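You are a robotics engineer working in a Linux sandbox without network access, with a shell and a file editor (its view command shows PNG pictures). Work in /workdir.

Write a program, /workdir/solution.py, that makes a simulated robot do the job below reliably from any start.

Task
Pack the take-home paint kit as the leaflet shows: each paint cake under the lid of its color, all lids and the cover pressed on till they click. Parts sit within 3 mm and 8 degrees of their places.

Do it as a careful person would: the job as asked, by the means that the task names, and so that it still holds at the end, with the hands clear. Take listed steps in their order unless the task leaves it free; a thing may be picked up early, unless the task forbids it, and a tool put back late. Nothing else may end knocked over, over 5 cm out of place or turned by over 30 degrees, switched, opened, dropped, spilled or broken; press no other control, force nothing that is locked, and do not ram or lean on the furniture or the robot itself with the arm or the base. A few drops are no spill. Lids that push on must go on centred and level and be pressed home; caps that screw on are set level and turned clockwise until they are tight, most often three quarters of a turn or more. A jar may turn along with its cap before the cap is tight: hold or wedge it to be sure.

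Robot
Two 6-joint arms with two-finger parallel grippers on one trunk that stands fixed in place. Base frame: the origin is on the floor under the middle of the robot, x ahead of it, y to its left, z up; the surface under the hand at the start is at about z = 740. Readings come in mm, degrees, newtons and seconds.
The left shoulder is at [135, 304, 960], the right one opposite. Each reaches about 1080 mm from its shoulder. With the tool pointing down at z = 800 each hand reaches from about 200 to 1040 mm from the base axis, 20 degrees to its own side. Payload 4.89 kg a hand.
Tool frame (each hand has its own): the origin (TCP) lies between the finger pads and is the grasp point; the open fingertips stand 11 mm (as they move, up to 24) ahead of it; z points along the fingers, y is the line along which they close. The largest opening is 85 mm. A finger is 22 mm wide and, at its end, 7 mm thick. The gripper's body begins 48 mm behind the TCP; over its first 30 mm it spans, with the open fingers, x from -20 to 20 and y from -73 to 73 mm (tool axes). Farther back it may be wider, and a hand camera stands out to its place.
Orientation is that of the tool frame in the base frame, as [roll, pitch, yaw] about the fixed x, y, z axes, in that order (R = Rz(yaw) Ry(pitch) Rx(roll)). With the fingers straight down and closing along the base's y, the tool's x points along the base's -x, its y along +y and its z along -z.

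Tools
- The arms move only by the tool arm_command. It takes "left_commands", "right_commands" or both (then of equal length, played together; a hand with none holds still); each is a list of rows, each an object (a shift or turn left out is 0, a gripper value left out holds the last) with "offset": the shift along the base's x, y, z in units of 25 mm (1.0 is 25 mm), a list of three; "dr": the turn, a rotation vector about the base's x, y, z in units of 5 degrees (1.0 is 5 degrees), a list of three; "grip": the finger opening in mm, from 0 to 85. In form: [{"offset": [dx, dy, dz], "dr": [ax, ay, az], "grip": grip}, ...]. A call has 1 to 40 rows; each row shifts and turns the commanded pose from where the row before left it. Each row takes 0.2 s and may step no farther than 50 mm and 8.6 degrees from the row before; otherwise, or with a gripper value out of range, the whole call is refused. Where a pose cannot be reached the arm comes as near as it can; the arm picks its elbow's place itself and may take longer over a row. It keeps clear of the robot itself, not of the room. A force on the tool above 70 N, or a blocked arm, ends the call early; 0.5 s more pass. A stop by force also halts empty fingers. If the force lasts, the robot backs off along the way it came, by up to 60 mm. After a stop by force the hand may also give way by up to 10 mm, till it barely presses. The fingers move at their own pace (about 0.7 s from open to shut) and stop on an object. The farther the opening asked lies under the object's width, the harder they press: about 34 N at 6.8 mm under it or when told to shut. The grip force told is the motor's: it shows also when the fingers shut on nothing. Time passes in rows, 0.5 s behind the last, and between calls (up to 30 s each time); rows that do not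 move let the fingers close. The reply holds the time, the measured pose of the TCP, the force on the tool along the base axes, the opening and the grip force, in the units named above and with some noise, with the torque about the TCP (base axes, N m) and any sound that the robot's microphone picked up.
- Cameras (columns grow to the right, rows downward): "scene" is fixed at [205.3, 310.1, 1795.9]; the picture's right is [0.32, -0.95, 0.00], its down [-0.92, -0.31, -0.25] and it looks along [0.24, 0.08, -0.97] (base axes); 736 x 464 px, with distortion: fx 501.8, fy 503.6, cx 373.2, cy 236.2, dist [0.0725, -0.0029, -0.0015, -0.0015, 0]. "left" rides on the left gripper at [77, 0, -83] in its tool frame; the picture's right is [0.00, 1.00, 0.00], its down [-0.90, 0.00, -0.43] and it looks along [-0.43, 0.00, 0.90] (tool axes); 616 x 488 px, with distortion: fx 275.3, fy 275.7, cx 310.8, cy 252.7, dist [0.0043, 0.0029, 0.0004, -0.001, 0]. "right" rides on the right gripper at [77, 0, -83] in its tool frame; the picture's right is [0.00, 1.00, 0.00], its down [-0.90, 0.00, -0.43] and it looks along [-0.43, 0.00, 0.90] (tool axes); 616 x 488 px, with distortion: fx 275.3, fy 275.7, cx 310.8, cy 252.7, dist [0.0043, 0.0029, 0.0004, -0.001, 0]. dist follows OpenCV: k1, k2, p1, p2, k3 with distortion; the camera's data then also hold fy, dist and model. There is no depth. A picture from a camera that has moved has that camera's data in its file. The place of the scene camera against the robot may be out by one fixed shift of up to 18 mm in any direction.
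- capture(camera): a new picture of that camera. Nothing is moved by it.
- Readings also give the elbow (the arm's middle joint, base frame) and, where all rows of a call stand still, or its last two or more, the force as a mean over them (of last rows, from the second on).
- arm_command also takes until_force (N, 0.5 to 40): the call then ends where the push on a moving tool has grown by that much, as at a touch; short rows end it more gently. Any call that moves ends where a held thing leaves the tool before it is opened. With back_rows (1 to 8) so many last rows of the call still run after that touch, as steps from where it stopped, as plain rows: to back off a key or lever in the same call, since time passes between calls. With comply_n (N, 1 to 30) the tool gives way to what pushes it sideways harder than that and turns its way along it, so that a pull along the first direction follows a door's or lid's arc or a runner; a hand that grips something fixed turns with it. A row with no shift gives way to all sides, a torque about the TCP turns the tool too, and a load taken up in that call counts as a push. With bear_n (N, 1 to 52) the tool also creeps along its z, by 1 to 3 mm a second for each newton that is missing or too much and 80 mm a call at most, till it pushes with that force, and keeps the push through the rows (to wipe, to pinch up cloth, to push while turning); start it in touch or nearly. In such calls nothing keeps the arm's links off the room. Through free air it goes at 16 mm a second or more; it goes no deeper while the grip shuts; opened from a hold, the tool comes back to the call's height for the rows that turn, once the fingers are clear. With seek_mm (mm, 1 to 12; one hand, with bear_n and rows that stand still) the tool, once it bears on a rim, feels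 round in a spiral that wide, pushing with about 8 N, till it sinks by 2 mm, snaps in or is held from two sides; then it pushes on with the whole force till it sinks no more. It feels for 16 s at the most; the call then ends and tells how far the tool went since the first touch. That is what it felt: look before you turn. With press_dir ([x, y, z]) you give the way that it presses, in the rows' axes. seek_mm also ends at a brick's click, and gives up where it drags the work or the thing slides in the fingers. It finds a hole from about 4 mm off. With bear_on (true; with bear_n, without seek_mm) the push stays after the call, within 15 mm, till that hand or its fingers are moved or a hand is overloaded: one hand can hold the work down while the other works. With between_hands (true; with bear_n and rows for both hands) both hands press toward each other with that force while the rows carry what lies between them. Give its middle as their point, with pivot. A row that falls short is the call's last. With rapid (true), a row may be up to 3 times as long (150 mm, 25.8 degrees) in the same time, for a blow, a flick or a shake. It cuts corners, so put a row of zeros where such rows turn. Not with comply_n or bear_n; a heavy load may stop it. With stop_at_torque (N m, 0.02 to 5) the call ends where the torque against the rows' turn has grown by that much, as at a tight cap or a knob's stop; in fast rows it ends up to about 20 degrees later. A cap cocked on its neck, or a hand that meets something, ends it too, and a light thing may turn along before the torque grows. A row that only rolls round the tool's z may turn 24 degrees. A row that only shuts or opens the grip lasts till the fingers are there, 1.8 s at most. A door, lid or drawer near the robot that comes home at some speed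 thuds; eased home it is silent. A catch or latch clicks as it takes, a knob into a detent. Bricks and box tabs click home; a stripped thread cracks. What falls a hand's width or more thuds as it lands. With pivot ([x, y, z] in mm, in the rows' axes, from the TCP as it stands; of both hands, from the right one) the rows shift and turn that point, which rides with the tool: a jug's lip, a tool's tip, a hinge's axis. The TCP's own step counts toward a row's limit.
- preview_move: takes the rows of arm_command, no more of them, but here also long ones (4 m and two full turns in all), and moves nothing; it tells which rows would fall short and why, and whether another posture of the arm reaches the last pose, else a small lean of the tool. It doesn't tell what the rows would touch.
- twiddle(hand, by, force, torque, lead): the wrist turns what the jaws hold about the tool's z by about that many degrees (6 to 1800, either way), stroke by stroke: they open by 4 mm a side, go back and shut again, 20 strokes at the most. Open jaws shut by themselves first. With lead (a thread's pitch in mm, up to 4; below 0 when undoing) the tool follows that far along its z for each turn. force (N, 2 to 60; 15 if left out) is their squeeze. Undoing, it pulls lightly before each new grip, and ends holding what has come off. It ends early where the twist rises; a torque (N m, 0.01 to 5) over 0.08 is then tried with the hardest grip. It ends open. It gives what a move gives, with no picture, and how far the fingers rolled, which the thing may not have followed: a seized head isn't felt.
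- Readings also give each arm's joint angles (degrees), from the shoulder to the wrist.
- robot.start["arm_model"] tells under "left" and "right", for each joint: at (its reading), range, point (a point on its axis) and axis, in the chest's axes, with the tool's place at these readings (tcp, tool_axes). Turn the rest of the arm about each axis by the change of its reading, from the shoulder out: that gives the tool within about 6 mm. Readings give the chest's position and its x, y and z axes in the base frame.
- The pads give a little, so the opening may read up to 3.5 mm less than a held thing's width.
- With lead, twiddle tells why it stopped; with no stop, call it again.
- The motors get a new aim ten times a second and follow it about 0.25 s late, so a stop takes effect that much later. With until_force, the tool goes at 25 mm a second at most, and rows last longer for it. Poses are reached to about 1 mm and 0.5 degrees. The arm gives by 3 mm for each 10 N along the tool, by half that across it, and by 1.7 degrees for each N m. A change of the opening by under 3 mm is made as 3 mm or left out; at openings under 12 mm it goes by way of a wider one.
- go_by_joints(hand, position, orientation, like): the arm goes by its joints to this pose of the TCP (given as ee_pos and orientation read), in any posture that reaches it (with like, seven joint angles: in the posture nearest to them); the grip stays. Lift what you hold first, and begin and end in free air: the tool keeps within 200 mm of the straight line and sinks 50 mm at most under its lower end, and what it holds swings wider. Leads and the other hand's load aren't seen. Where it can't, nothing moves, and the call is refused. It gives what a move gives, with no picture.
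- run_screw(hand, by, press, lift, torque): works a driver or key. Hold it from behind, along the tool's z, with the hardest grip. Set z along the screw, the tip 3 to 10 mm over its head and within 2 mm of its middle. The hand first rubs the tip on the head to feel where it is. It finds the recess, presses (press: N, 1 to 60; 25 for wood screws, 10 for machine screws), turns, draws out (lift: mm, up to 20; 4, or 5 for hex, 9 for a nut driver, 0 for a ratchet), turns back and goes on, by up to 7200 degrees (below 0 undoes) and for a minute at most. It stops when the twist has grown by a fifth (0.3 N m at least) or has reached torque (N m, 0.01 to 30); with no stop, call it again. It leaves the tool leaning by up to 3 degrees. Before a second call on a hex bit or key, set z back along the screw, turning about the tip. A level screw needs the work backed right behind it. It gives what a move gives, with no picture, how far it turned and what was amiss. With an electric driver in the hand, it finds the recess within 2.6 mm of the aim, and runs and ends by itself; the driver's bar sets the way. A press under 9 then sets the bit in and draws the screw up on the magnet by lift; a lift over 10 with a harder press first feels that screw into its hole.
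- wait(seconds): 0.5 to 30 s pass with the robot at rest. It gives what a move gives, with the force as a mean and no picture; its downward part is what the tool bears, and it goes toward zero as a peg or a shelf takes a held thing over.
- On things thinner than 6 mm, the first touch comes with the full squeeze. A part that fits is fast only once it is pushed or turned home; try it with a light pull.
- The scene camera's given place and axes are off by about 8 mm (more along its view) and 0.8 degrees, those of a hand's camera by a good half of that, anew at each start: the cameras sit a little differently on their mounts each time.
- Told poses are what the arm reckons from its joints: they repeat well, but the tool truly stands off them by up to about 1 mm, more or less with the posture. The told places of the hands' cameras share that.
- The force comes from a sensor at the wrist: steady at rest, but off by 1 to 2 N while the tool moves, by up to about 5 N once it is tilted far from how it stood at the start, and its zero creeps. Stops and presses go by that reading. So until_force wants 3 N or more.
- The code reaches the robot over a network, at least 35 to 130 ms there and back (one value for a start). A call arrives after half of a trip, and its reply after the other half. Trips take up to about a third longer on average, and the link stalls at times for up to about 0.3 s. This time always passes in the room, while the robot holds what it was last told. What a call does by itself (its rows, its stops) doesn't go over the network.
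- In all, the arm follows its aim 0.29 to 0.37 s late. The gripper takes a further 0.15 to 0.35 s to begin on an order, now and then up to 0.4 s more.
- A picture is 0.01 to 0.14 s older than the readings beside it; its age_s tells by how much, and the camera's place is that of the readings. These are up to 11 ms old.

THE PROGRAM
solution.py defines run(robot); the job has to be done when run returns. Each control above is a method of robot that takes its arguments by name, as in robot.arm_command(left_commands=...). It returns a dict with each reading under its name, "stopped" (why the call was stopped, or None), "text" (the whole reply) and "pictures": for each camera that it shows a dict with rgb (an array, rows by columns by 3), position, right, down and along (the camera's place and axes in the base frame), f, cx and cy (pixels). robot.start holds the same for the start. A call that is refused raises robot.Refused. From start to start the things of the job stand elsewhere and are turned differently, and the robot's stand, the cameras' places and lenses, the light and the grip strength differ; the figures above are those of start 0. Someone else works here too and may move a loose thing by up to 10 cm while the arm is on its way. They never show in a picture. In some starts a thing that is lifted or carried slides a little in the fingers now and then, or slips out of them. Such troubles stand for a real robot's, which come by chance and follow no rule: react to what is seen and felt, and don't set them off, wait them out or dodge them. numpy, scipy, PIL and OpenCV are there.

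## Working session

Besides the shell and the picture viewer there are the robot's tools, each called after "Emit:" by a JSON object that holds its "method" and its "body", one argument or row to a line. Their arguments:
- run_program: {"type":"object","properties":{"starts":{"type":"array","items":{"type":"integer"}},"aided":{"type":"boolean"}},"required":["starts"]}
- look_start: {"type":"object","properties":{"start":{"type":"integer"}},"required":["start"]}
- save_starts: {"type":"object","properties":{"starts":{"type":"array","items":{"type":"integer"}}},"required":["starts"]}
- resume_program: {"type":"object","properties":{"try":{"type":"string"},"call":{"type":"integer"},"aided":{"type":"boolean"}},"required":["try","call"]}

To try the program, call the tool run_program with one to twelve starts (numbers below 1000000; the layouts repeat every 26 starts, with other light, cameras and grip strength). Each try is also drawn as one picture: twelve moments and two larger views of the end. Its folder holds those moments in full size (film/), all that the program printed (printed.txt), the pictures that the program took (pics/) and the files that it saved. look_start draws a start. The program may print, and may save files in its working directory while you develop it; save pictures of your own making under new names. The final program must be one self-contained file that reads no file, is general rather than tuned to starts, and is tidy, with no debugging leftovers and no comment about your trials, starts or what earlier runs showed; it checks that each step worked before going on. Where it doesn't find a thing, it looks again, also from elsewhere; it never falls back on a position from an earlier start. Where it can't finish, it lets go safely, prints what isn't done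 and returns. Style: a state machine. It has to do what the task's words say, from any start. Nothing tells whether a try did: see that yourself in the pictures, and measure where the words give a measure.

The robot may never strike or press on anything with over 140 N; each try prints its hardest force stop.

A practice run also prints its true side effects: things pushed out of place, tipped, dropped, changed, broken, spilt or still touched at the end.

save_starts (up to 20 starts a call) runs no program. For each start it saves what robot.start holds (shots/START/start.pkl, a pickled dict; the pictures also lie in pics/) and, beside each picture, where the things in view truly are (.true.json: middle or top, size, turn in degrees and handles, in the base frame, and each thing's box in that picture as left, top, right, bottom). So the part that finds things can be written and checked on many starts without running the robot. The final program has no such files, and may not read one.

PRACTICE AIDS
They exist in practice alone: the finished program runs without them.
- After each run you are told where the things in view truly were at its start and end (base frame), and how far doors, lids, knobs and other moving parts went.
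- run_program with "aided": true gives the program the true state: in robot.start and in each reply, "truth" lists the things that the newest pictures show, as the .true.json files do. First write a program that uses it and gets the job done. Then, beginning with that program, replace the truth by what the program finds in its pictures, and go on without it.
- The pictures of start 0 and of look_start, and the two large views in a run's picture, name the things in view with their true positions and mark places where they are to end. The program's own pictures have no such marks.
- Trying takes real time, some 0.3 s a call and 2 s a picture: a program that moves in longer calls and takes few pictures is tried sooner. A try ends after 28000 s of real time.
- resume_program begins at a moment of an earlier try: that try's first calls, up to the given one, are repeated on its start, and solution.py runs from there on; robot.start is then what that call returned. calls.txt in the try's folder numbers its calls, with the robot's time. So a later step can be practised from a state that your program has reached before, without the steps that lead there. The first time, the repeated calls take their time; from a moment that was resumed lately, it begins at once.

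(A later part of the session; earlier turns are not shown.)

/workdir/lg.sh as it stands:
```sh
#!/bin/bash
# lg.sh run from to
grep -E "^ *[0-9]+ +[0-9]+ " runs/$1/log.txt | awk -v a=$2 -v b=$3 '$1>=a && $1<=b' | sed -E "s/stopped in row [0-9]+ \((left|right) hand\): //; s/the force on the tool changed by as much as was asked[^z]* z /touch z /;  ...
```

Emit:
{"method": "run_program", "body": {
  "starts": [52,53,56,59,61,66,68,70,72,74,75,77],
  "aided": true
}}

```text
start 52: the program ran to its end; ended at 929 s after 525 calls; force stops 0; side effects: none; picture: runs/027_start52/film.png
truly, at the start (base frame, mm): paint cake middle [583.0, 140.0, 766.0], turned -45.0 degrees; paint cake middle [315.0, 157.0, 760.0], turned 87.0 degrees; paint cake middle [574.0, 316.0, 766.0], turned -107.0 degrees; paint cake middle [674.0, 215.0, 756.0], turned 83.0 degrees; paint cake middle [423.0, 137.0, 766.0], turned -4.0 degrees; paint cake middle [498.0, 261.0, 766.0], turned -9.0 degrees; paint dauber middle [419.0, 86.0, 771.0], turned -19.0 degrees; flower stamp middle [285.0, 240.0, 754.0], turned 161.0 degrees; wooden house middle [370.0, 675.0, 772.0], turned -90.0 degrees; kit brush middle [369.0, 322.0, 759.0], turned -14.0 degrees; paste stick middle [343.0, 799.0, 762.0], turned 89.0 degrees; paint lid middle [335.0, 78.0, 753.0], turned -114.0 degrees; paint lid middle [364.0, 375.0, 757.0], turned 1.0 degrees; paint lid middle [619.0, 435.0, 757.0], turned -86.0 degrees; paint lid middle [396.0, 255.0, 757.0], turned -5.0 degrees; paint lid middle [500.0, 108.0, 757.0], turned -145.0 degrees
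truly, at the end (base frame, mm): paint cake middle [552.0, 581.0, 771.0], turned 14.0 degrees; paint cake middle [502.0, 582.0, 771.0], turned 168.0 degrees; paint cake middle [502.0, 532.0, 771.0], turned 98.0 degrees; paint cake middle [502.0, 483.0, 771.0], turned 30.0 degrees; paint dauber middle [551.0, 434.0, 776.0], turned 54.0 degrees; flower stamp middle [501.0, 435.0, 773.0], turned 90.0 degrees; wooden house middle [526.0, 398.0, 777.0], turned -180.0 degrees; kit brush middle [454.0, 538.0, 764.0], turned -90.0 degrees; paste stick middle [454.0, 427.0, 768.0], turned -90.0 degrees; paint lid middle [552.0, 581.0, 783.0], turned 55.0 degrees; paint lid middle [551.0, 532.0, 783.0], turned 19.0 degrees; paint lid middle [552.0, 483.0, 783.0], turned -144.0 degrees; paint lid middle [502.0, 582.0, 783.0], turned 59.0 degrees; paint lid middle [502.0, 532.0, 783.0], turned -59.0 degrees; paint lid middle [502.0, 483.0, 783.0], turned 143.0 degrees; case cover middle [504.0, 495.0, 791.0], turned -90.0 degrees
The paint kit is packed.
t 928 real 1047 112 side green cake; 276 carry house: DROP; 291 side house; 328 side stamp; 410 carry brush: it slipped out of the fingers; 467 side brush

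start 53: the program ran to its end; ended at 968 s after 543 calls; force stops 0; side effects: none; picture: runs/027_start53/film.png
truly, at the start (base frame, mm): paint cake middle [541.0, 243.0, 766.0], turned -10.0 degrees; paint cake middle [600.0, 158.0, 766.0], turned 8.0 degrees; paint cake middle [457.0, 59.0, 759.0], turned -16.0 degrees; paint cake middle [613.0, 79.0, 766.0], turned -70.0 degrees; paint cake middle [489.0, 251.0, 766.0], turned -110.0 degrees; paint cake middle [537.0, 169.0, 766.0], turned -140.0 degrees; paint dauber middle [617.0, 353.0, 771.0], turned -111.0 degrees; flower stamp middle [316.0, 101.0, 763.0], turned -55.0 degrees; wooden house middle [370.0, 675.0, 772.0], turned -90.0 degrees; kit brush middle [325.0, 467.0, 758.0], turned 29.0 degrees; paste stick middle [521.0, 697.0, 762.0], turned 9.0 degrees; paint lid middle [465.0, 329.0, 757.0], turned -52.0 degrees; paint lid middle [389.0, 384.0, 757.0], turned 64.0 degrees; paint lid middle [616.0, 273.0, 757.0], turned 93.0 degrees; paint lid middle [451.0, 123.0, 757.0], turned 134.0 degrees; paint lid middle [391.0, 170.0, 757.0], turned 179.0 degrees
truly, at the end (base frame, mm): paint cake middle [552.0, 581.0, 771.0], turned 49.0 degrees; paint cake middle [501.0, 581.0, 771.0], turned -101.0 degrees; paint cake middle [502.0, 531.0, 771.0], turned -65.0 degrees; paint cake middle [502.0, 482.0, 771.0], turned -92.0 degrees; paint dauber middle [551.0, 433.0, 776.0], turned -117.0 degrees; flower stamp middle [501.0, 433.0, 773.0], turned 1.0 degrees; wooden house middle [526.0, 396.0, 777.0], turned 180.0 degrees; kit brush middle [454.0, 538.0, 764.0], turned -90.0 degrees; paste stick middle [454.0, 426.0, 767.0], turned -90.0 degrees; paint lid middle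 [551.0, 580.0, 784.0], turned -6.0 degrees; paint lid middle [551.0, 532.0, 783.0], turned 88.0 degrees; paint lid middle [551.0, 482.0, 783.0], turned 34.0 degrees; paint lid middle [501.0, 581.0, 783.0], turned -143.0 degrees; paint lid middle [502.0, 531.0, 783.0], turned -106.0 degrees; paint lid middle [502.0, 482.0, 783.0], turned 63.0 degrees; case cover middle [504.0, 494.0, 791.0], turned -90.0 degrees
The paint kit is packed.
t 968 real 1100 174 carry green lid: DROP; 214 carry yellow lid: DROP; 229 side yellow lid; seek yellow lid; 314 carry house: DROP; 329 side house; 373 carry stamp: DROP; seek stamp; 409 carry dauber: it slipped out of the fingers; 474 side brush; 481 carry brush: DROP; seek cover

start 56: the program ran to its end; ended at 1127 s after 614 calls; force stops 0; side effects: none; picture: runs/027_start56/film.png
truly, at the start (base frame, mm): paint cake middle [821.0, -88.0, 766.0], turned -5.0 degrees; paint cake middle [930.0, -103.0, 766.0], turned -52.0 degrees; paint cake middle [765.0, -77.0, 766.0], turned 105.0 degrees; paint cake middle [836.0, -281.0, 766.0], turned 119.0 degrees; paint cake middle [965.0, 13.0, 766.0], turned 15.0 degrees; paint cake middle [733.0, -255.0, 766.0], turned 10.0 degrees; paint dauber middle [821.0, -211.0, 771.0], turned -116.0 degrees; flower stamp middle [906.0, -375.0, 754.0], turned 133.0 degrees; wooden house middle [720.0, 275.0, 772.0], turned -90.0 degrees; kit brush middle [909.0, 271.0, 759.0], turned 143.0 degrees; paste stick middle [735.0, 478.0, 762.0], turned 15.0 degrees; paint lid middle [983.0, -270.0, 757.0], turned -149.0 degrees; paint lid middle [674.0, -223.0, 754.0], turned 31.0 degrees; paint lid middle [865.0, -149.0, 757.0], turned -176.0 degrees; paint lid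 middle [727.0, -132.0, 757.0], turned -14.0 degrees; paint lid middle [908.0, -270.0, 757.0], turned 58.0 degrees
truly, at the end (base frame, mm): paint cake middle [902.0, 132.0, 771.0], turned -71.0 degrees; paint cake middle [901.0, 84.0, 771.0], turned 105.0 degrees; paint cake middle [852.0, 133.0, 771.0], turned -24.0 degrees; paint cake middle [851.0, 84.0, 771.0], turned 33.0 degrees; paint dauber middle [901.0, 35.0, 776.0], turned 9.0 degrees; flower stamp middle [851.0, 35.0, 773.0], turned 179.0 degrees; wooden house middle [876.0, -2.0, 777.0], turned -180.0 degrees; kit brush middle [804.0, 138.0, 764.0], turned -91.0 degrees; paste stick middle [804.0, 27.0, 767.0], turned -90.0 degrees; paint lid middle [902.0, 181.0, 783.0], turned -3.0 degrees; paint lid middle [902.0, 132.0, 783.0], turned -96.0 degrees; paint lid middle [901.0, 84.0, 783.0], turned -138.0 degrees; paint lid middle [851.0, 181.0, 783.0], turned -25.0 degrees; paint lid middle [852.0, 133.0, 783.0], turned 109.0 degrees; paint lid middle [851.0, 84.0, 783.0], turned 66.0 degrees; case cover middle [854.0, 96.0, 791.0], turned 90.0 degrees
The paint kit is packed.
t 1127 real 1266 55 aim yellow cake: it is not where it was; 129 carry blue cake: DROP; 190 carry blue lid: DROP; 301 carry red lid: DROP; 317 side red lid; 366 carry house: DROP; 381 side house; 404 grasp house: it did not come up with the fingers; seek house; 441 carry stamp: it slipped out of the fingers; 477 carry dauber: DROP; seek dauber; 580 carry cover: DROP

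start 59: the program ran to its end; ended at 979 s after 546 calls; force stops 0; side effects: none; picture: runs/027_start59/film.png
truly, at the start (base frame, mm): paint cake middle [580.0, -231.0, 766.0], turned -37.0 degrees; paint cake middle [619.0, -266.0, 766.0], turned -60.0 degrees; paint cake middle [707.0, -318.0, 756.0], turned 45.0 degrees; paint cake middle [515.0, 0.0, 759.0], turned 9.0 degrees; paint cake middle [648.0, 47.0, 766.0], turned 48.0 degrees; paint cake middle [527.0, -260.0, 766.0], turned -22.0 degrees; paint dauber middle [588.0, -13.0, 771.0], turned 113.0 degrees; flower stamp middle [721.0, -110.0, 768.0], turned 109.0 degrees; wooden house middle [845.0, 251.0, 772.0], turned -135.0 degrees; kit brush middle [725.0, 117.0, 765.0], turned -135.0 degrees; paste stick middle [1005.0, 93.0, 762.0], turned -45.0 degrees; paint lid middle [496.0, -144.0, 757.0], turned -81.0 degrees; paint lid middle [416.0, -114.0, 754.0], turned -88.0 degrees; paint lid middle [781.0, 217.0, 757.0], turned 158.0 degrees; paint lid middle [678.0, 149.0, 754.0], turned 13.0 degrees; paint lid middle [598.0, -175.0, 757.0], turned -52.0 degrees
truly, at the end (base frame, mm): paint cake middle [907.0, 55.0, 771.0], turned -9.0 degrees; paint cake middle [872.0, 21.0, 771.0], turned -45.0 degrees; paint cake middle [837.0, -14.0, 771.0], turned 25.0 degrees; paint cake middle [872.0, 91.0, 771.0], turned -127.0 degrees; paint cake middle [837.0, 56.0, 771.0], turned 23.0 degrees; paint cake middle [803.0, 22.0, 771.0], turned -33.0 degrees; paint dauber middle [803.0, -48.0, 776.0], turned 88.0 degrees; flower stamp middle [767.0, -13.0, 773.0], turned 135.0 degrees; wooden house middle [758.0, -57.0, 777.0], turned -44.0 degrees; kit brush middle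 [808.0, 93.0, 764.0], turned -135.0 degrees; paste stick middle [729.0, 16.0, 768.0], turned -135.0 degrees; paint lid middle [907.0, 55.0, 783.0], turned -40.0 degrees; paint lid middle [872.0, 21.0, 783.0], turned 53.0 degrees; paint lid middle [837.0, -14.0, 783.0], turned 69.0 degrees; paint lid middle [872.0, 91.0, 783.0], turned -49.0 degrees; paint lid middle [837.0, 56.0, 783.0], turned 22.0 degrees
The paint kit is packed.
t 979 real 1109 seek green cake; 189 aim blue lid: it is not where it was; 236 carry green lid: DROP; 349 carry house: DROP; 365 side house; seek house; seek stamp; 424 carry dauber: DROP; 472 carry stick: DROP

start 61: the program ran to its end; ended at 892 s after 517 calls; force stops 0; side effects: none; picture: runs/027_start61/film.png
truly, at the start (base frame, mm): paint cake middle [687.0, 172.0, 759.0], turned -82.0 degrees; paint cake middle [449.0, -43.0, 756.0], turned 40.0 degrees; paint cake middle [542.0, -144.0, 766.0], turned 121.0 degrees; paint cake middle [549.0, 57.0, 756.0], turned 49.0 degrees; paint cake middle [726.0, -29.0, 766.0], turned 129.0 degrees; paint cake middle [592.0, -193.0, 766.0], turned -158.0 degrees; paint dauber middle [772.0, -160.0, 771.0], turned -17.0 degrees; flower stamp middle [806.0, -100.0, 768.0], turned -127.0 degrees; wooden house middle [880.0, 287.0, 772.0], turned -135.0 degrees; kit brush middle [760.0, 152.0, 765.0], turned -135.0 degrees; paste stick middle [916.0, 377.0, 762.0], turned 64.0 degrees; paint lid middle [694.0, -209.0, 757.0], turned 154.0 degrees; paint lid middle [614.0, -41.0, 757.0], turned 133.0 degrees; paint lid middle [848.0, 221.0, 757.0], turned -136.0 degrees; paint lid middle [747.0, 217.0, 755.0], turned 7.0 degrees; paint lid middle [678.0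, -142.0, 757.0], turned -122.0 degrees
truly, at the end (base frame, mm): paint cake middle [943.0, 91.0, 771.0], turned -136.0 degrees; paint cake middle [909.0, 56.0, 771.0], turned 124.0 degrees; paint cake middle [874.0, 22.0, 771.0], turned 148.0 degrees; paint cake middle [908.0, 127.0, 771.0], turned -101.0 degrees; paint cake middle [873.0, 92.0, 771.0], turned 158.0 degrees; paint cake middle [839.0, 57.0, 771.0], turned -138.0 degrees; paint dauber middle [839.0, -12.0, 776.0], turned -5.0 degrees; flower stamp middle [804.0, 23.0, 773.0], turned -45.0 degrees; wooden house middle [794.0, -21.0, 777.0], turned 135.0 degrees; kit brush middle [844.0, 129.0, 765.0], turned -135.0 degrees; paste stick middle [765.0, 51.0, 767.0], turned -136.0 degrees; paint lid middle [942.0, 91.0, 783.0], turned -165.0 degrees; paint lid middle [909.0, 56.0, 783.0], turned 163.0 degrees; paint lid middle [874.0, 22.0, 783.0], turned -81.0 degrees; paint lid middle [908.0, 127.0, 783.0], turned 7.0 degrees; paint lid middle [873.0, 92.0, 783.0], turned -75.0 degrees
The paint kit is packed.
t 892 real 1036 204 carry green lid: DROP; 310 carry house: DROP; 358 carry dauber: DROP; 407 carry stick: DROP

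start 66: the program ran to its end; ended at 727 s after 410 calls; force stops 0; side effects: none; picture: runs/027_start66/film.png
truly, at the start (base frame, mm): paint cake middle [507.0, -78.0, 759.0], turned 152.0 degrees; paint cake middle [771.0, -243.0, 766.0], turned -130.0 degrees; paint cake middle [725.0, -49.0, 766.0], turned -64.0 degrees; paint cake middle [709.0, -218.0, 766.0], turned 35.0 degrees; paint cake middle [717.0, 105.0, 766.0], turned -151.0 degrees; paint cake middle [617.0, -94.0, 766.0], turned 136.0 degrees; paint dauber middle [731.0, -290.0, 771.0], turned -109.0 degrees; flower stamp middle [614.0, -259.0, 768.0], turned 120.0 degrees; wooden house middle [916.0, 251.0, 772.0], turned -135.0 degrees; kit brush middle [808.0, 164.0, 759.0], turned 16.0 degrees; paste stick middle [1027.0, 358.0, 762.0], turned -84.0 degrees; paint lid middle [494.0, -186.0, 753.0], turned -3.0 degrees; paint lid middle [675.0, 12.0, 757.0], turned 61.0 degrees; paint lid middle [555.0, -38.0, 752.0], turned 19.0 degrees; paint lid middle [693.0, -344.0, 757.0], turned 104.0 degrees; paint lid middle [783.0, -123.0, 757.0], turned -49.0 degrees
truly, at the end (base frame, mm): paint cake middle [978.0, 56.0, 771.0], turned 44.0 degrees; paint cake middle [945.0, 21.0, 771.0], turned -80.0 degrees; paint cake middle [909.0, -14.0, 771.0], turned -53.0 degrees; paint cake middle [944.0, 92.0, 771.0], turned 75.0 degrees; paint cake middle [909.0, 57.0, 771.0], turned 178.0 degrees; paint cake middle [873.0, 22.0, 771.0], turned 118.0 degrees; paint dauber middle [731.0, -290.0, 771.0], turned -109.0 degrees; flower stamp middle [614.0, -259.0, 768.0], turned 120.0 degrees; wooden house middle [916.0, 251.0, 772.0], turned -135.0 degrees; kit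 brush middle [808.0, 164.0, 759.0], turned 16.0 degrees; paste stick middle [1027.0, 358.0, 762.0], turned -84.0 degrees; paint lid middle [493.0, -186.0, 753.0], turned -4.0 degrees; paint lid middle [910.0, 22.0, 783.0], turned -125.0 degrees; paint lid middle [909.0, -14.0, 783.0], turned -117.0 degrees; paint lid middle [944.0, 92.0, 783.0], turned 119.0 degrees; paint lid middle [909.0, 57.0, 783.0], turned -76.0 degrees
Stopped at the orange lid: the fingers did not meet it. Not done: orange lid, red lid, house, stamp, dauber, stick, brush, cover.
t 727 real 835 73 carry orange cake: DROP; 186 carry blue lid: DROP; 271 carry orange lid: it slipped out of the fingers; 290 nudge orange lid: the fingers did not meet it; 303 nudge orange lid: the fingers did not meet it; 316 nudge orange lid: the fingers did not meet it; 329 nudge orange lid: the fingers did not meet it; 356 nudge orange lid: the fingers did not meet it; 369 nudge orange lid: the fingers did not meet it; 382 nudge orange lid: the fingers did not meet it; 395 nudge orange lid: the fingers did not meet it; 408 nudge orange lid: the fingers did not meet it

start 68: the program ran to its end; ended at 1263 s after 681 calls; force stops 0; side effects: none; picture: runs/027_start68/film.png
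truly, at the start (base frame, mm): paint cake middle [639.0, -130.0, 766.0], turned 13.0 degrees; paint cake middle [569.0, -18.0, 759.0], turned 173.0 degrees; paint cake middle [551.0, -361.0, 766.0], turned 53.0 degrees; paint cake middle [445.0, -166.0, 766.0], turned -46.0 degrees; paint cake middle [892.0, -115.0, 766.0], turned 46.0 degrees; paint cake middle [490.0, -67.0, 756.0], turned 49.0 degrees; paint dauber middle [694.0, -305.0, 771.0], turned -163.0 degrees; flower stamp middle [576.0, -302.0, 768.0], turned 47.0 degrees; wooden house middle [845.0, 180.0, 772.0], turned -135.0 degrees; kit brush middle [710.0, 82.0, 759.0], turned 143.0 degrees; paste stick middle [773.0, 156.0, 762.0], turned 178.0 degrees; paint lid middle [590.0, -83.0, 757.0], turned 46.0 degrees; paint lid middle [581.0, -230.0, 757.0], turned 138.0 degrees; paint lid middle [463.0, -296.0, 754.0], turned 51.0 degrees; paint lid middle [644.0, -262.0, 757.0], turned -7.0 degrees; paint lid middle [643.0, -27.0, 757.0], turned -51.0 degrees
truly, at the end (base frame, mm): paint cake middle [906.0, -14.0, 771.0], turned 24.0 degrees; paint cake middle [871.0, -49.0, 771.0], turned -175.0 degrees; paint cake middle [837.0, -84.0, 771.0], turned 73.0 degrees; paint cake middle [870.0, 20.0, 771.0], turned -78.0 degrees; paint cake middle [836.0, -14.0, 771.0], turned 102.0 degrees; paint cake middle [802.0, -49.0, 771.0], turned 5.0 degrees; paint dauber middle [802.0, -119.0, 776.0], turned -155.0 degrees; flower stamp middle [767.0, -84.0, 773.0], turned 135.0 degrees; wooden house middle [758.0, -128.0, 777.0], turned 135.0 degrees; kit brush middle [806.0, 23.0, 765.0], turned -134.0 degrees; paste stick middle [728.0, -56.0, 768.0], turned -134.0 degrees; paint lid middle [906.0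, -14.0, 783.0], turned 30.0 degrees; paint lid middle [871.0, -49.0, 783.0], turned 128.0 degrees; paint lid middle [837.0, -84.0, 783.0], turned 98.0 degrees; paint lid middle [870.0, 20.0, 783.0], turned 8.0 degrees; paint lid middle [836.0, -14.0, 783.0], turned -54.0 degrees
The paint kit is packed.
t 1263 real 1479 79 carry orange cake: DROP; 146 carry blue cake: DROP; 161 side blue cake; 212 carry purple lid: DROP; 227 side dauber; 229 aim dauber: it is not where it was; 391 carry house: DROP; 407 side house; 425 side house; 431 carry house: SLIP; 446 side house; 484 carry stamp: DROP; 551 carry brush: DROP; 644 carry cover: DROP; seek cover

start 70: the program ran to its end; ended at 861 s after 447 calls; force stops 0; side effects: none; picture: runs/027_start70/film.png
truly, at the start (base frame, mm): paint cake middle [611.0, -412.0, 766.0], turned -173.0 degrees; paint cake middle [580.0, -175.0, 766.0], turned -122.0 degrees; paint cake middle [639.0, -260.0, 766.0], turned 98.0 degrees; paint cake middle [518.0, -204.0, 766.0], turned -122.0 degrees; paint cake middle [703.0, -180.0, 766.0], turned -135.0 degrees; paint cake middle [535.0, -381.0, 759.0], turned -38.0 degrees; paint dauber middle [740.0, -271.0, 771.0], turned -151.0 degrees; flower stamp middle [697.0, -374.0, 763.0], turned 8.0 degrees; wooden house middle [845.0, 180.0, 772.0], turned -135.0 degrees; kit brush middle [677.0, 80.0, 758.0], turned 158.0 degrees; paste stick middle [937.0, 301.0, 762.0], turned -50.0 degrees; paint lid middle [660.0, -320.0, 757.0], turned 55.0 degrees; paint lid middle [612.0, 14.0, 754.0], turned -147.0 degrees; paint lid middle [608.0, -107.0, 757.0], turned 76.0 degrees; paint lid middle [536.0, -64.0, 754.0], turned -67.0 degrees; paint lid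 middle [483.0, -149.0, 757.0], turned -125.0 degrees
truly, at the end (base frame, mm): paint cake middle [872.0, 22.0, 771.0], turned -136.0 degrees; paint cake middle [803.0, -48.0, 771.0], turned -109.0 degrees; paint dauber middle [740.0, -271.0, 771.0], turned -151.0 degrees; flower stamp middle [695.0, -400.0, 754.0], turned 3.0 degrees; wooden house middle [845.0, 181.0, 772.0], turned -136.0 degrees; kit brush middle [677.0, 80.0, 758.0], turned 158.0 degrees; paste stick middle [937.0, 301.0, 762.0], turned -50.0 degrees; paint lid middle [907.0, -14.0, 784.0], turned 69.0 degrees; paint lid middle [873.0, -48.0, 783.0], turned 74.0 degrees; paint lid middle [839.0, -83.0, 783.0], turned 54.0 degrees; paint lid middle [872.0, 22.0, 783.0], turned 162.0 degrees; paint lid middle [838.0, -12.0, 783.0], turned -150.0 degrees; paint lid middle [803.0, -48.0, 783.0], turned 168.0 degrees; case cover middle [1092.0, 156.0, 785.0], turned -62.0 degrees
Stopped at the house: it is not where it was. Not done: house, stamp, dauber, stick, brush, cover.
t 861 real 919 143 carry green cake: DROP; seek blue lid; 316 grasp house: it did not come up with the fingers; 329 aim house: it is not where it was; 342 aim house: it is not where it was; 355 aim house: it is not where it was; 368 aim house: it is not where it was; 381 aim house: it is not where it was; 394 aim house: it is not where it was; 407 aim house: it is not where it was; 420 aim house: it is not where it was; 433 aim house: it is not where it was; 446 aim house: it is not where it was

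start 72: the program ran to its end; ended at 1203 s after 667 calls; force stops 0; side effects: none; picture: runs/027_start72/film.png
truly, at the start (base frame, mm): paint cake middle [850.0, -24.0, 766.0], turned -52.0 degrees; paint cake middle [657.0, 229.0, 756.0], turned -138.0 degrees; paint cake middle [399.0, -105.0, 760.0], turned -76.0 degrees; paint cake middle [626.0, -142.0, 766.0], turned 145.0 degrees; paint cake middle [654.0, 117.0, 766.0], turned 26.0 degrees; paint cake middle [504.0, -50.0, 766.0], turned 30.0 degrees; paint dauber middle [728.0, -119.0, 771.0], turned 0.0 degrees; flower stamp middle [706.0, -20.0, 768.0], turned 92.0 degrees; wooden house middle [845.0, 322.0, 772.0], turned -135.0 degrees; kit brush middle [756.0, 217.0, 765.0], turned -134.0 degrees; paste stick middle [943.0, 453.0, 762.0], turned -86.0 degrees; paint lid middle [684.0, -165.0, 757.0], turned -22.0 degrees; paint lid middle [663.0, -65.0, 757.0], turned 67.0 degrees; paint lid middle [610.0, -235.0, 757.0], turned -136.0 degrees; paint lid middle [472.0, -3.0, 757.0], turned 49.0 degrees; paint lid middle [518.0, -216.0, 752.0], turned -11.0 degrees
truly, at the end (base frame, mm): paint cake middle [908.0, 127.0, 771.0], turned -16.0 degrees; paint cake middle [873.0, 92.0, 771.0], turned 5.0 degrees; paint cake middle [839.0, 58.0, 771.0], turned 22.0 degrees; paint cake middle [872.0, 163.0, 771.0], turned 50.0 degrees; paint cake middle [838.0, 128.0, 771.0], turned 34.0 degrees; paint cake middle [803.0, 93.0, 771.0], turned 47.0 degrees; paint dauber middle [804.0, 24.0, 776.0], turned 33.0 degrees; flower stamp middle [768.0, 58.0, 773.0], turned -135.0 degrees; wooden house middle [760.0, 15.0, 777.0], turned 135.0 degrees; kit brush middle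 [808.0, 165.0, 764.0], turned -135.0 degrees; paste stick middle [730.0, 87.0, 767.0], turned -135.0 degrees; paint lid middle [908.0, 127.0, 784.0], turned -173.0 degrees; paint lid middle [873.0, 92.0, 783.0], turned 74.0 degrees; paint lid middle [839.0, 58.0, 783.0], turned -93.0 degrees; paint lid middle [872.0, 163.0, 783.0], turned 1.0 degrees; paint lid middle [838.0, 128.0, 783.0], turned 128.0 degrees
The paint kit is packed.
t 1204 real 1481 137 carry green cake: DROP; 152 side green cake; 154 aim green cake: it is not where it was; 170 side green cake; 304 carry red lid: it slipped out of the fingers; 319 side red lid; 356 verify red lid: it does not sit right; 365 side red lid; 408 carry house: DROP; 423 side house; seek house; 462 carry stamp: DROP; seek stamp; 498 verify stamp: it does not sit right; 529 aim dauber: it is not where it was; 545 carry dauber: DROP; seek dauber; 605 side brush; 612 carry brush: DROP

start 74: the program ran to its end; ended at 968 s after 551 calls; force stops 0; side effects: none; picture: runs/027_start74/film.png
truly, at the start (base frame, mm): paint cake middle [715.0, 258.0, 766.0], turned -43.0 degrees; paint cake middle [596.0, 165.0, 766.0], turned -38.0 degrees; paint cake middle [546.0, -99.0, 766.0], turned -10.0 degrees; paint cake middle [448.0, -102.0, 756.0], turned -48.0 degrees; paint cake middle [626.0, -153.0, 766.0], turned 138.0 degrees; paint cake middle [474.0, 71.0, 766.0], turned -56.0 degrees; paint dauber middle [439.0, -13.0, 771.0], turned 130.0 degrees; flower stamp middle [525.0, -181.0, 754.0], turned 91.0 degrees; wooden house middle [845.0, 392.0, 772.0], turned -135.0 degrees; kit brush middle [610.0, 323.0, 747.0], turned 50.0 degrees; paste stick middle [948.0, 547.0, 762.0], turned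 -121.0 degrees; paint lid middle [614.0, -64.0, 757.0], turned 137.0 degrees; paint lid middle [616.0, 23.0, 757.0], turned -127.0 degrees; paint lid middle [672.0, -25.0, 757.0], turned 41.0 degrees; paint lid middle [553.0, 86.0, 757.0], turned -135.0 degrees; paint lid middle [568.0, -25.0, 757.0], turned -165.0 degrees
truly, at the end (base frame, mm): paint cake middle [907.0, 198.0, 771.0], turned -26.0 degrees; paint cake middle [873.0, 163.0, 771.0], turned -19.0 degrees; paint cake middle [838.0, 128.0, 771.0], turned 65.0 degrees; paint cake middle [872.0, 233.0, 771.0], turned -176.0 degrees; paint cake middle [836.0, 198.0, 771.0], turned 169.0 degrees; paint cake middle [803.0, 164.0, 771.0], turned -49.0 degrees; paint dauber middle [804.0, 94.0, 776.0], turned 164.0 degrees; flower stamp middle [768.0, 129.0, 773.0], turned 135.0 degrees; wooden house middle [759.0, 86.0, 777.0], turned 135.0 degrees; kit brush middle [808.0, 236.0, 765.0], turned -135.0 degrees; paste stick middle [729.0, 157.0, 768.0], turned -135.0 degrees; paint lid middle [907.0, 198.0, 783.0], turned 172.0 degrees; paint lid middle [873.0, 163.0, 783.0], turned -106.0 degrees; paint lid middle [838.0, 128.0, 783.0], turned -21.0 degrees; paint lid middle [872.0, 233.0, 783.0], turned -138.0 degrees; paint lid middle [836.0, 198.0, 783.0], turned -163.0 degrees
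The paint kit is packed.
t 968 real 1258 60 carry yellow cake: DROP; 210 carry green lid: DROP; 225 side green lid; seek red lid; 335 carry house: DROP; 414 carry stick: DROP; 455 carry brush: DROP; 517 carry cover: DROP

start 75: the program ran to its end; ended at 816 s after 490 calls; force stops 0; side effects: none; picture: runs/027_start75/film.png
truly, at the start (base frame, mm): paint cake middle [528.0, -41.0, 766.0], turned -32.0 degrees; paint cake middle [764.0, 312.0, 766.0], turned -68.0 degrees; paint cake middle [521.0, 118.0, 766.0], turned 42.0 degrees; paint cake middle [384.0, -122.0, 756.0], turned 135.0 degrees; paint cake middle [490.0, -2.0, 766.0], turned 176.0 degrees; paint cake middle [564.0, 163.0, 766.0], turned 71.0 degrees; paint dauber middle [454.0, -161.0, 764.0], turned -140.0 degrees; flower stamp middle [677.0, 11.0, 768.0], turned 38.0 degrees; wooden house middle [810.0, 357.0, 772.0], turned -135.0 degrees; kit brush middle [623.0, 206.0, 759.0], turned -44.0 degrees; paste stick middle [956.0, 194.0, 762.0], turned 34.0 degrees; paint lid middle [534.0, -138.0, 757.0], turned 68.0 degrees; paint lid middle [361.0, -26.0, 753.0], turned -81.0 degrees; paint lid middle [602.0, 67.0, 757.0], turned -19.0 degrees; paint lid middle [441.0, -48.0, 757.0], turned 147.0 degrees; paint lid middle [574.0, -83.0, 757.0], turned -69.0 degrees
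truly, at the end (base frame, mm): paint cake middle [872.0, 161.0, 771.0], turned 7.0 degrees; paint cake middle [837.0, 126.0, 771.0], turned -69.0 degrees; paint cake middle [803.0, 92.0, 771.0], turned -64.0 degrees; paint cake middle [837.0, 197.0, 771.0], turned 168.0 degrees; paint cake middle [802.0, 162.0, 771.0], turned -149.0 degrees; paint cake middle [767.0, 127.0, 771.0], turned 68.0 degrees; paint dauber middle [768.0, 58.0, 776.0], turned -4.0 degrees; flower stamp middle [732.0, 93.0, 773.0], turned 135.0 degrees; wooden house middle [724.0, 49.0, 777.0], turned 135.0 degrees; kit brush middle [773.0, 200.0, 765.0], turned -135.0 degrees; paste stick middle [694.0, 120.0, 767.0], turned -135.0 degrees; paint lid middle [872.0, 161.0, 783.0], turned 114.0 degrees; paint lid middle [837.0, 126.0, 783.0], turned 31.0 degrees; paint lid middle [803.0, 92.0, 783.0], turned -95.0 degrees; paint lid middle [837.0, 197.0, 783.0], turned -104.0 degrees; paint lid middle [802.0, 162.0, 783.0], turned -21.0 degrees
The paint kit is packed.
t 816 real 943 60 carry yellow cake: DROP; 146 side green cake; 304 carry house: DROP; seek house; 340 carry stamp: DROP; seek stamp; seek dauber; 456 carry cover: DROP

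start 77: the program ran to its end; ended at 671 s after 318 calls; force stops 0; side effects: none; picture: runs/027_start77/film.png
truly, at the start (base frame, mm): paint cake middle [604.0, -35.0, 766.0], turned -135.0 degrees; paint cake middle [626.0, 139.0, 766.0], turned -42.0 degrees; paint cake middle [673.0, -280.0, 756.0], turned -132.0 degrees; paint cake middle [427.0, -155.0, 756.0], turned -46.0 degrees; paint cake middle [725.0, -51.0, 766.0], turned 134.0 degrees; paint cake middle [516.0, -167.0, 766.0], turned 48.0 degrees; paint dauber middle [810.0, -66.0, 771.0], turned -40.0 degrees; flower stamp middle [507.0, -26.0, 768.0], turned 158.0 degrees; wooden house middle [845.0, 322.0, 772.0], turned -135.0 degrees; kit brush middle [757.0, 262.0, 759.0], turned -122.0 degrees; paste stick middle [959.0, 405.0, 762.0], turned -48.0 degrees; paint lid middle [404.0, -55.0, 755.0], turned -10.0 degrees; paint lid middle [535.0, 31.0, 757.0], turned 177.0 degrees; paint lid middle [661.0, -12.0, 757.0], turned 85.0 degrees; paint lid middle [584.0, 93.0, 757.0], turned 135.0 degrees; paint lid middle [596.0, -234.0, 757.0], turned 46.0 degrees
truly, at the end (base frame, mm): paint cake middle [908.0, 128.0, 771.0], turned -126.0 degrees; paint cake middle [873.0, 93.0, 771.0], turned -40.0 degrees; paint cake middle [838.0, 58.0, 771.0], turned -138.0 degrees; paint cake middle [427.0, -155.0, 756.0], turned -46.0 degrees; paint cake middle [725.0, -51.0, 766.0], turned 134.0 degrees; paint cake middle [611.0, -115.0, 776.0], turned 46.0 degrees; paint dauber middle [810.0, -66.0, 771.0], turned -40.0 degrees; flower stamp middle [507.0, -26.0, 768.0], turned 158.0 degrees; wooden house middle [845.0, 322.0, 772.0], turned -135.0 degrees; kit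 brush middle [757.0, 262.0, 759.0], turned -122.0 degrees; paste stick middle [959.0, 405.0, 762.0], turned -48.0 degrees; paint lid middle [404.0, -55.0, 755.0], turned -10.0 degrees; paint lid middle [535.0, 31.0, 757.0], turned 177.0 degrees; paint lid middle [661.0, -12.0, 757.0], turned 85.0 degrees; paint lid middle [584.0, 93.0, 757.0], turned 135.0 degrees; paint lid middle [596.0, -234.0, 757.0], turned 46.0 degrees
Stopped at the purple cake: it is not to be seen. Not done: purple cake, blue cake, green cake, purple lid, blue lid, green lid, yellow lid, orange lid, red lid, house, stamp, dauber, stick, brush, cover.
t 671 real 780 106 carry purple cake: DROP; 116 find purple cake: it is no longer where it was; 183 survey purple cake: it is not to be seen; 250 survey purple cake: it is not to be seen; 317 survey purple cake: it is not to be seen
```

```bash
cd /workdir && ./lg.sh 027_start70 305 345; echo; ./lg.sh 027_start56 395 432; echo; ./lg.sh 027_start66 255 316; echo; ./lg.sh 027_start77 98 130
```

```text
 311 551 locate house 0.80 [844.9 180.5 771.7] tilt 0
 311 551 find house -> PLAN at [844.9 180.5 771.7] tilt 0 TRUE d=[-0.1 0.5 -0.3] tilt 0
 311 551 plan house -> AIM l 3.4 w6 tilt 7/7 inc 0 open 17/9 el 62/46
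 313 556 aim 0.00 [0. 0. 0. 0. 0. 0.]
 313 556 aim house -> GRASP at [844.9 180.5 771.7] tilt 0 TRUE d=[-0.1 0.5 -0.3] tilt 0
 316 560 {} the held thing left the tool z 838.2 F [-0.7, 0.5, -0.9] 
 316 561 !! grasp house Setback('it did not come up with the fingers')
 317 562 recover house -> FIND 
 320 571 tray 178 [0.1 1.1 0. -0. 0. 0.1]
 320 571 tray 178 [1.1 0. 0. -0. 0. 0.1]
 320 571 track house -> FIND [812.9 -42.1 769.5] -44.9
 327 587 locate house 0.79 [845. 180.5 771.7] tilt 0
 327 587 find house -> PLAN at [845. 180.5 771.7] tilt 0 TRUE d=[-0. -0.5 -0.3] tilt 0
 327 587 plan house -> AIM l 3.4 w6 tilt 7/7 inc 0 open 17/9 el 62/46
 329 590 aim 0.00 [0. 0. 0. 0. 0. 0.]
 329 590 !! aim house Setback('it is not where it was')
 330 592 recover house -> FIND 
 333 600 tray 182 [-0.1 1.1 0. 0. 0. 0.1]
 333 600 tray 183 [1. 0.1 0. 0. 0. 0.1]
 333 600 track house -> FIND [812.9 -42.1 769.5] -44.9
 340 616 locate house 0.79 [845. 180.4 771.7] tilt 0
 340 616 find house -> PLAN at [845. 180.4 771.7] tilt 0 TRUE d=[0. -0.6 -0.3] tilt 0
 340 616 plan house -> AIM l 3.4 w6 tilt 7/7 inc 0 open 17/9 el 62/46
 342 621 aim 0.00 [0. 0. 0. 0. 0. 0.]
 342 621 !! aim house Setback('it is not where it was')
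 343 622 recover house -> FIND 

 399 707 locate house 0.77 [792.6 292.9 769.] tilt 90
 399 707 find house -> PLAN at [792.6 292.9 769.] tilt 90 TRUE d=[-0.4 -0.1 -2.] tilt 90
 399 707 plan house -> AIM l 7.9 w6 tilt 37/52 inc 0 open 17/9 el 100/70
 401 714 aim 0.82 [1. 0.6 0. 0. 0. -0.1]
 401 714 aim house -> GRASP at [793.5 293.5 769.] tilt 89 TRUE d=[0.5 0.5 -2.] tilt 90
 404 718 {} the held thing left the tool z 831.9 F [1.4, 2.8, 0.3] 
 404 719 !! grasp house Setback('it did not come up with the fingers')
 405 720 recover house -> FIND 
 407 724 tray 230 [-0.1 -0.3 0. -0. -0. -0.]
 407 724 tray 230 [1.4 -0.3 0. -0. -0. -0.]
 407 724 track house -> FIND [854.3 94.7 768.] -0.1
 413 735 locate house 0.79 [792.3 292.8 769.] tilt 90
 413 735 find house -> PLAN at [792.3 292.8 769.] tilt 90 TRUE d=[-0.7 -0.2 -2.] tilt 90
 413 735 plan house -> AIM l 7.9 w6 tilt 37/52 inc 0 open 17/9 el 100/70
 415 742 aim 0.82 [0.9 0.6 0. -0. 0. -0.4]
 415 742 aim house -> GRASP at [793.2 293.4 769.] tilt 89 TRUE d=[0.2 0.4 -2.] tilt 90
 418 748 grasp house -> CARRY opening 5.9
 420 753 fit house 0.52 0.67* 0.75 [-1.3 0.1 3.7 -0.1 -0.2 0.2]
 420 753 tray 78 [1.3 -0. 0.5 -0. 0.2 0.1]
 423 756 {uf: 5} touch z 807.7 F [1.9, 2.5, 1.8] 
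 424 758 {'bear_n': 10, 'seek_mm': 3} it sank and bears again, or is held from two sides z 794.7 F [2.2, 2.8, 2.5] 
 424 765 insert house -> RELEASE rest [2.9 -0.6 -1.3 0. -0.7 -0.1]
 427 768 fit house 0.67* 0.72 0.69 [-0.2 -0.5 -0.9 0.8 -0.5 0.4]
 427 768 verify house -> CHOOSE at [877.4 -3. 775.4] tilt 0 TRUE d=[1.4 1. -1.6] tilt 0

 256 446 {uf: 5} touch z 801.7 F [0.2, -0.4, 2.7] 
 256 448 insert yellow lid -> RELEASE rest [-0.2 0.7 0.5 0.1 0.2 0.2]
 259 451 fit yellow lid 0.68* 0.71 0.74 [0.7 0.2 0.6 0.1 -0.3 0.2]
 259 451 ends yellow lid [-0.2] 
 259 451 verify yellow lid -> PRESS at [910.5 -12.9 782.3] tilt 0 TRUE d=[0.5 -0.9 -1.7] tilt 0
 262 454 {uf: 4} touch z 815.3 F [0.3, -0.8, 2.9] 
 263 456 {'bear_n': 22} None snap z 813.2 F [-2.2, -2.6, 18.2] 
 264 458 press yellow lid -> CHOOSE 
 264 458 plan orange lid -> AIM r 8.1 w37 tilt 30/29 inc 0 open 17/9 el 99/34
 266 460 aim 0.78 [0.5 0.2 0. 0. -0. -0.2]
 266 460 aim orange lid -> GRASP at [676.1 12.7 755.1] tilt 0 TRUE d=[1.1 0.7 -1.9] tilt 0
 269 466 grasp orange lid -> CARRY opening 36.8
 271 470 DROP orange lid [975. 21.7 848.8]
 271 470 !! carry orange lid Setback('it slipped out of the fingers')
 272 472 recover orange lid -> FIND 
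 275 482 tray 223 [0.5 0.1 0. -0. -0. 0.2]
 275 482 tray 223 [1.5 -0.9 0. -0. -0. 0.2]
 275 482 track orange lid -> FIND [884.1 27.9 768.8] -45.0
 281 493 locate orange lid 0.75 [911.6 22.4 785.2] tilt 42
 287 507 locate orange lid 0.79 [912. 22.4 784.8] tilt 45
 287 507 ends orange lid [] 
 287 507 find orange lid -> PLAN at [912. 22.4 784.8] tilt 45 TRUE d=[0. -0.6 -1.2] tilt 136
 290 514 !! nudge orange lid Setback('the fingers did not meet it')
 292 517 recover orange lid -> FIND 
 294 519 tray 226 [0.3 -0. 0. -0. -0. 0.2]
 294 519 tray 227 [1.4 -1.1 0. -0. -0. 0.2]
 294 519 track orange lid -> FIND [884.1 27.9 768.8] -45.0
 300 529 locate orange lid 0.68 [910.3 20.8 781.3] tilt 32
 300 529 find orange lid -> PLAN at [910.3 20.8 781.3] tilt 32 TRUE d=[0.3 -1.2 -1.7] tilt 149
 303 537 !! nudge orange lid Setback('the fingers did not meet it')
 305 539 recover orange lid -> FIND 
 307 541 tray 229 [0.8 0.7 0. -0. -0. 0.1]
 307 541 tray 229 [0.8 -1.4 0. -0. -0. 0.1]
 307 541 track orange lid -> FIND [884.1 27.9 768.8] -45.0
 313 551 locate orange lid 0.56 [910.1 20.9 781.8] tilt 30
 313 551 find orange lid -> PLAN at [910.1 20.9 781.8] tilt 30 TRUE d=[0.1 -2.1 -1.2] tilt 149
 316 559 !! nudge orange lid Setback('the fingers did not meet it')

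 99 192 fit red cake 0.70* 0.73 0.71 [0.6 -0. 0.3 0.1 0. -0.]
 99 192 verify red cake -> CHOOSE at [907.7 127.3 771.] tilt 0 TRUE d=[-0.3 -0.7 -0.] tilt 0
 99 192 plan purple cake -> AIM r 4.5 w32 tilt 7/7 inc 0 open 17/9 el 125/40
 101 196 aim 0.75 [0.4 -1.5 -0. -0. -0. 0.6]
 101 196 aim purple cake -> GRASP at [514.8 -167.5 766.2] tilt 0 TRUE d=[-1.2 -0.5 0.2] tilt 0
 104 203 grasp purple cake -> CARRY opening 31.7
 106 206 DROP purple cake [684.9 -76.9 857.3]
 106 206 !! carry purple cake Setback('the arm was stopped: DROP')
 107 208 recover purple cake -> FIND 
 110 216 tray 318 [1.3 0.6 0. 0. -0. 0.1]
 110 216 tray 318 [0.2 -0.5 0. 0. -0. 0.1]
 110 216 track purple cake -> FIND [812.8 99.4 769.6] -44.9
 116 226 locate purple cake 0.00
 116 226 !! find purple cake Setback('it is no longer where it was')
 117 227 recover purple cake -> FIND 
 119 232 tray 315 [0.5 0.5 0. -0. -0. -0.]
 119 232 tray 315 [1.5 -0.5 0. -0. -0. -0.]
 119 232 track purple cake -> FIND [812.8 99.4 769.6] -44.9
```

```bash
cd /workdir && cat raw.py; ./lg.sh 027_start77 130 200 | head -40; python raw.py 027_start77 112 114 116 && cp v/a.png v/b.png; python raw.py 027_start66 283 285 287 298
```

```text
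from rv import *
import sys
I=[];L=[]
a=sys.argv[1:]
for i in range(0,len(a),3):
    for r in recs(a[i]):
        if int(a[i+1])<=r['n']<=int(a[i+2]): I.append(cv2.imread(r['file']+'.png')); L.append(r['n'])
sheet(I,'v/a.png',3,scale=.8,labels=L)
 135 253 locate red lid 0.81 [404.5 -55.2 755.] tilt 34
 135 253 locate orange lid 0.68 [533.7 31.6 758.4] tilt 15
 135 253 locate yellow lid 0.79 [660.2 -11.3 756.3] tilt 0
 135 253 locate green cake 0.74 [426.6 -154.4 755.5] tilt 89
 135 253 locate green lid 0.79 [583.2 93.8 756.3] tilt 0
 135 253 locate brush 0.79 [756.4 262.6 758.9] tilt 90
 135 253 locate cover 0.86 [1124.3 268. 808.5] tilt 0
 135 253 locate blue cake 0.86 [724.5 -50.8 765.7] tilt 0
 135 253 locate blue lid 0.85 [595.6 -233.2 756.3] tilt 0
 135 253 locate purple cake 0.00
 135 253 locate purple lid 0.48 [598.5 -114.1 760.7] tilt 23
 135 253 locate stick 0.74 [959.1 405.8 762.1] tilt 90
 135 253 locate stamp 0.66 [505.9 -25.9 767.5] tilt 0
 135 253 locate dauber 0.75 [809.7 -65.2 771.] tilt 0
 151 286 locate red lid 0.83 [404.2 -54.8 754.3] tilt 34
 151 286 locate orange lid 0.77 [534.6 31.1 756.3] tilt 0
 151 286 locate yellow lid 0.71 [660.6 -11.1 755.8] tilt 15
 151 286 locate green cake 0.62 [426.6 -154.4 755.5] tilt 89
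 151 286 locate green lid 0.78 [583.6 94.1 756.3] tilt 0
 151 286 locate brush 0.80 [756.7 262.6 758.9] tilt 90
 151 286 locate cover 0.86 [1124.3 268. 808.5] tilt 0
 151 286 locate blue cake 0.74 [724.5 -50.4 765.7] tilt 0
 151 286 locate blue lid 0.86 [595.6 -233.1 756.3] tilt 0
 151 286 locate purple cake 0.00
 151 286 locate purple lid 0.53 [598.1 -114.4 756.3] tilt 0
 151 286 locate stick 0.80 [959. 405.8 762.1] tilt 90
 151 286 locate stamp 0.68 [506.3 -25.8 767.5] tilt 0
 151 286 locate dauber 0.75 [809.7 -65.2 771.] tilt 0
 167 320 locate red lid 0.83 [404.2 -54.8 754.3] tilt 34
 167 320 locate orange lid 0.77 [534.6 31.1 756.3] tilt 0
 167 320 locate yellow lid 0.72 [660.6 -11. 756.3] tilt 0
 167 320 locate green cake 0.67 [426.7 -154.7 755.5] tilt 89
 167 320 locate green lid 0.79 [583.6 94.1 756.3] tilt 0
 167 320 locate brush 0.80 [756.7 262.6 758.9] tilt 90
 167 320 locate cover 0.85 [1124. 267.9 808.5] tilt 0
 167 320 locate blue cake 0.84 [724.4 -50.9 765.7] tilt 0
 167 320 locate blue lid 0.86 [595.7 -233.3 756.3] tilt 0
 167 320 locate purple cake 0.00
 167 320 locate purple lid 0.47 [598.2 -114.6 756.3] tilt 0
 167 320 locate stick 0.81 [959. 405.8 762.1] tilt 90Traceback (most recent call last):
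  File "/workdir/raw.py", line 6, in <module>
    for r in recs(a[i]):
             ~~~~^^^^^^
  File "/workdir/rv.py", line 8, in recs
    R=pickle.load(open('runs/%s/views.pkl'%run,'rb'))
                  ~~~~^^^^^^^^^^^^^^^^^^^^^^^^^^^^^^
FileNotFoundError: [Errno 2] No such file or directory: 'runs/116/views.pkl'
Traceback (most recent call last):
  File "/workdir/raw.py", line 6, in <module>
    for r in recs(a[i]):
             ~~~~^^^^^^
  File "/workdir/rv.py", line 8, in recs
    R=pickle.load(open('runs/%s/views.pkl'%run,'rb'))
                  ~~~~^^^^^^^^^^^^^^^^^^^^^^^^^^^^^^
FileNotFoundError: [Errno 2] No such file or directory: 'runs/287/views.pkl'
```

View /workdir/v/b.png

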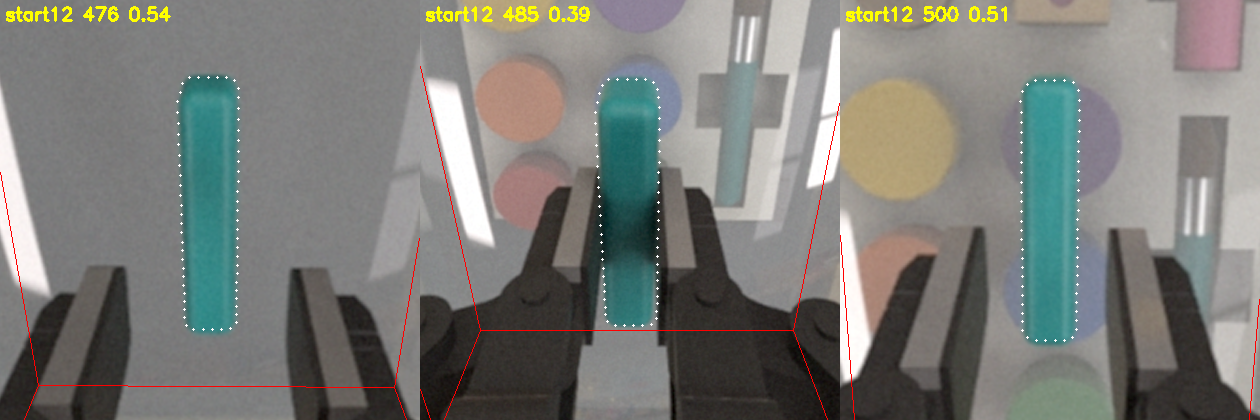

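View /workdir/v/a.png

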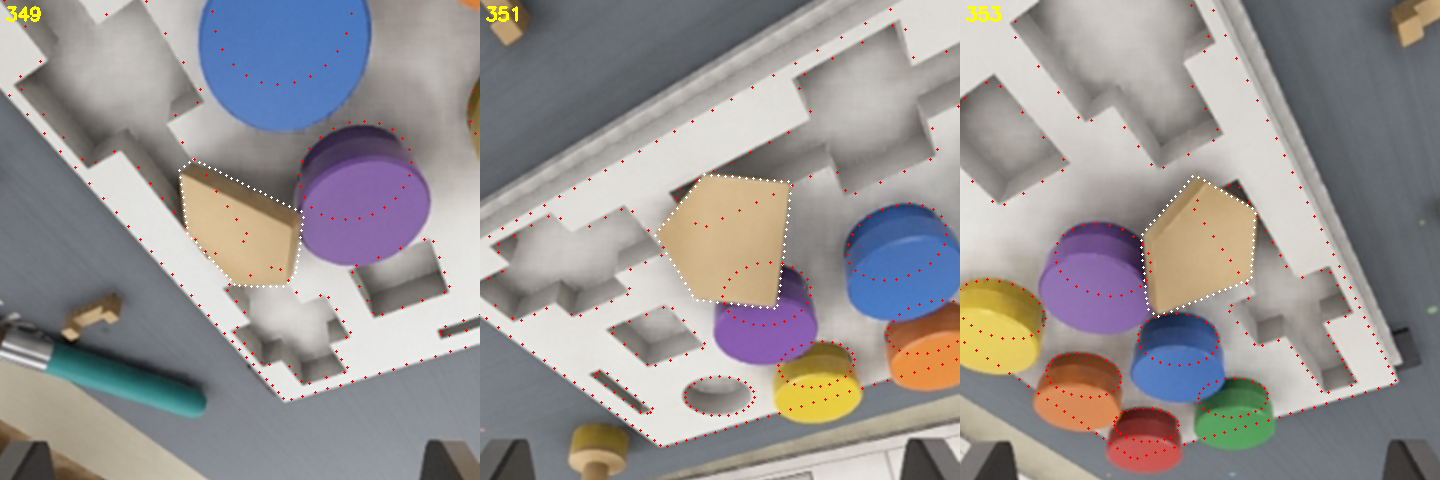

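```bash
cd /workdir && python raw.py 027_start77 112 116 027_start66 283 287 027_start66 296 300
```

```text
(no output)
```

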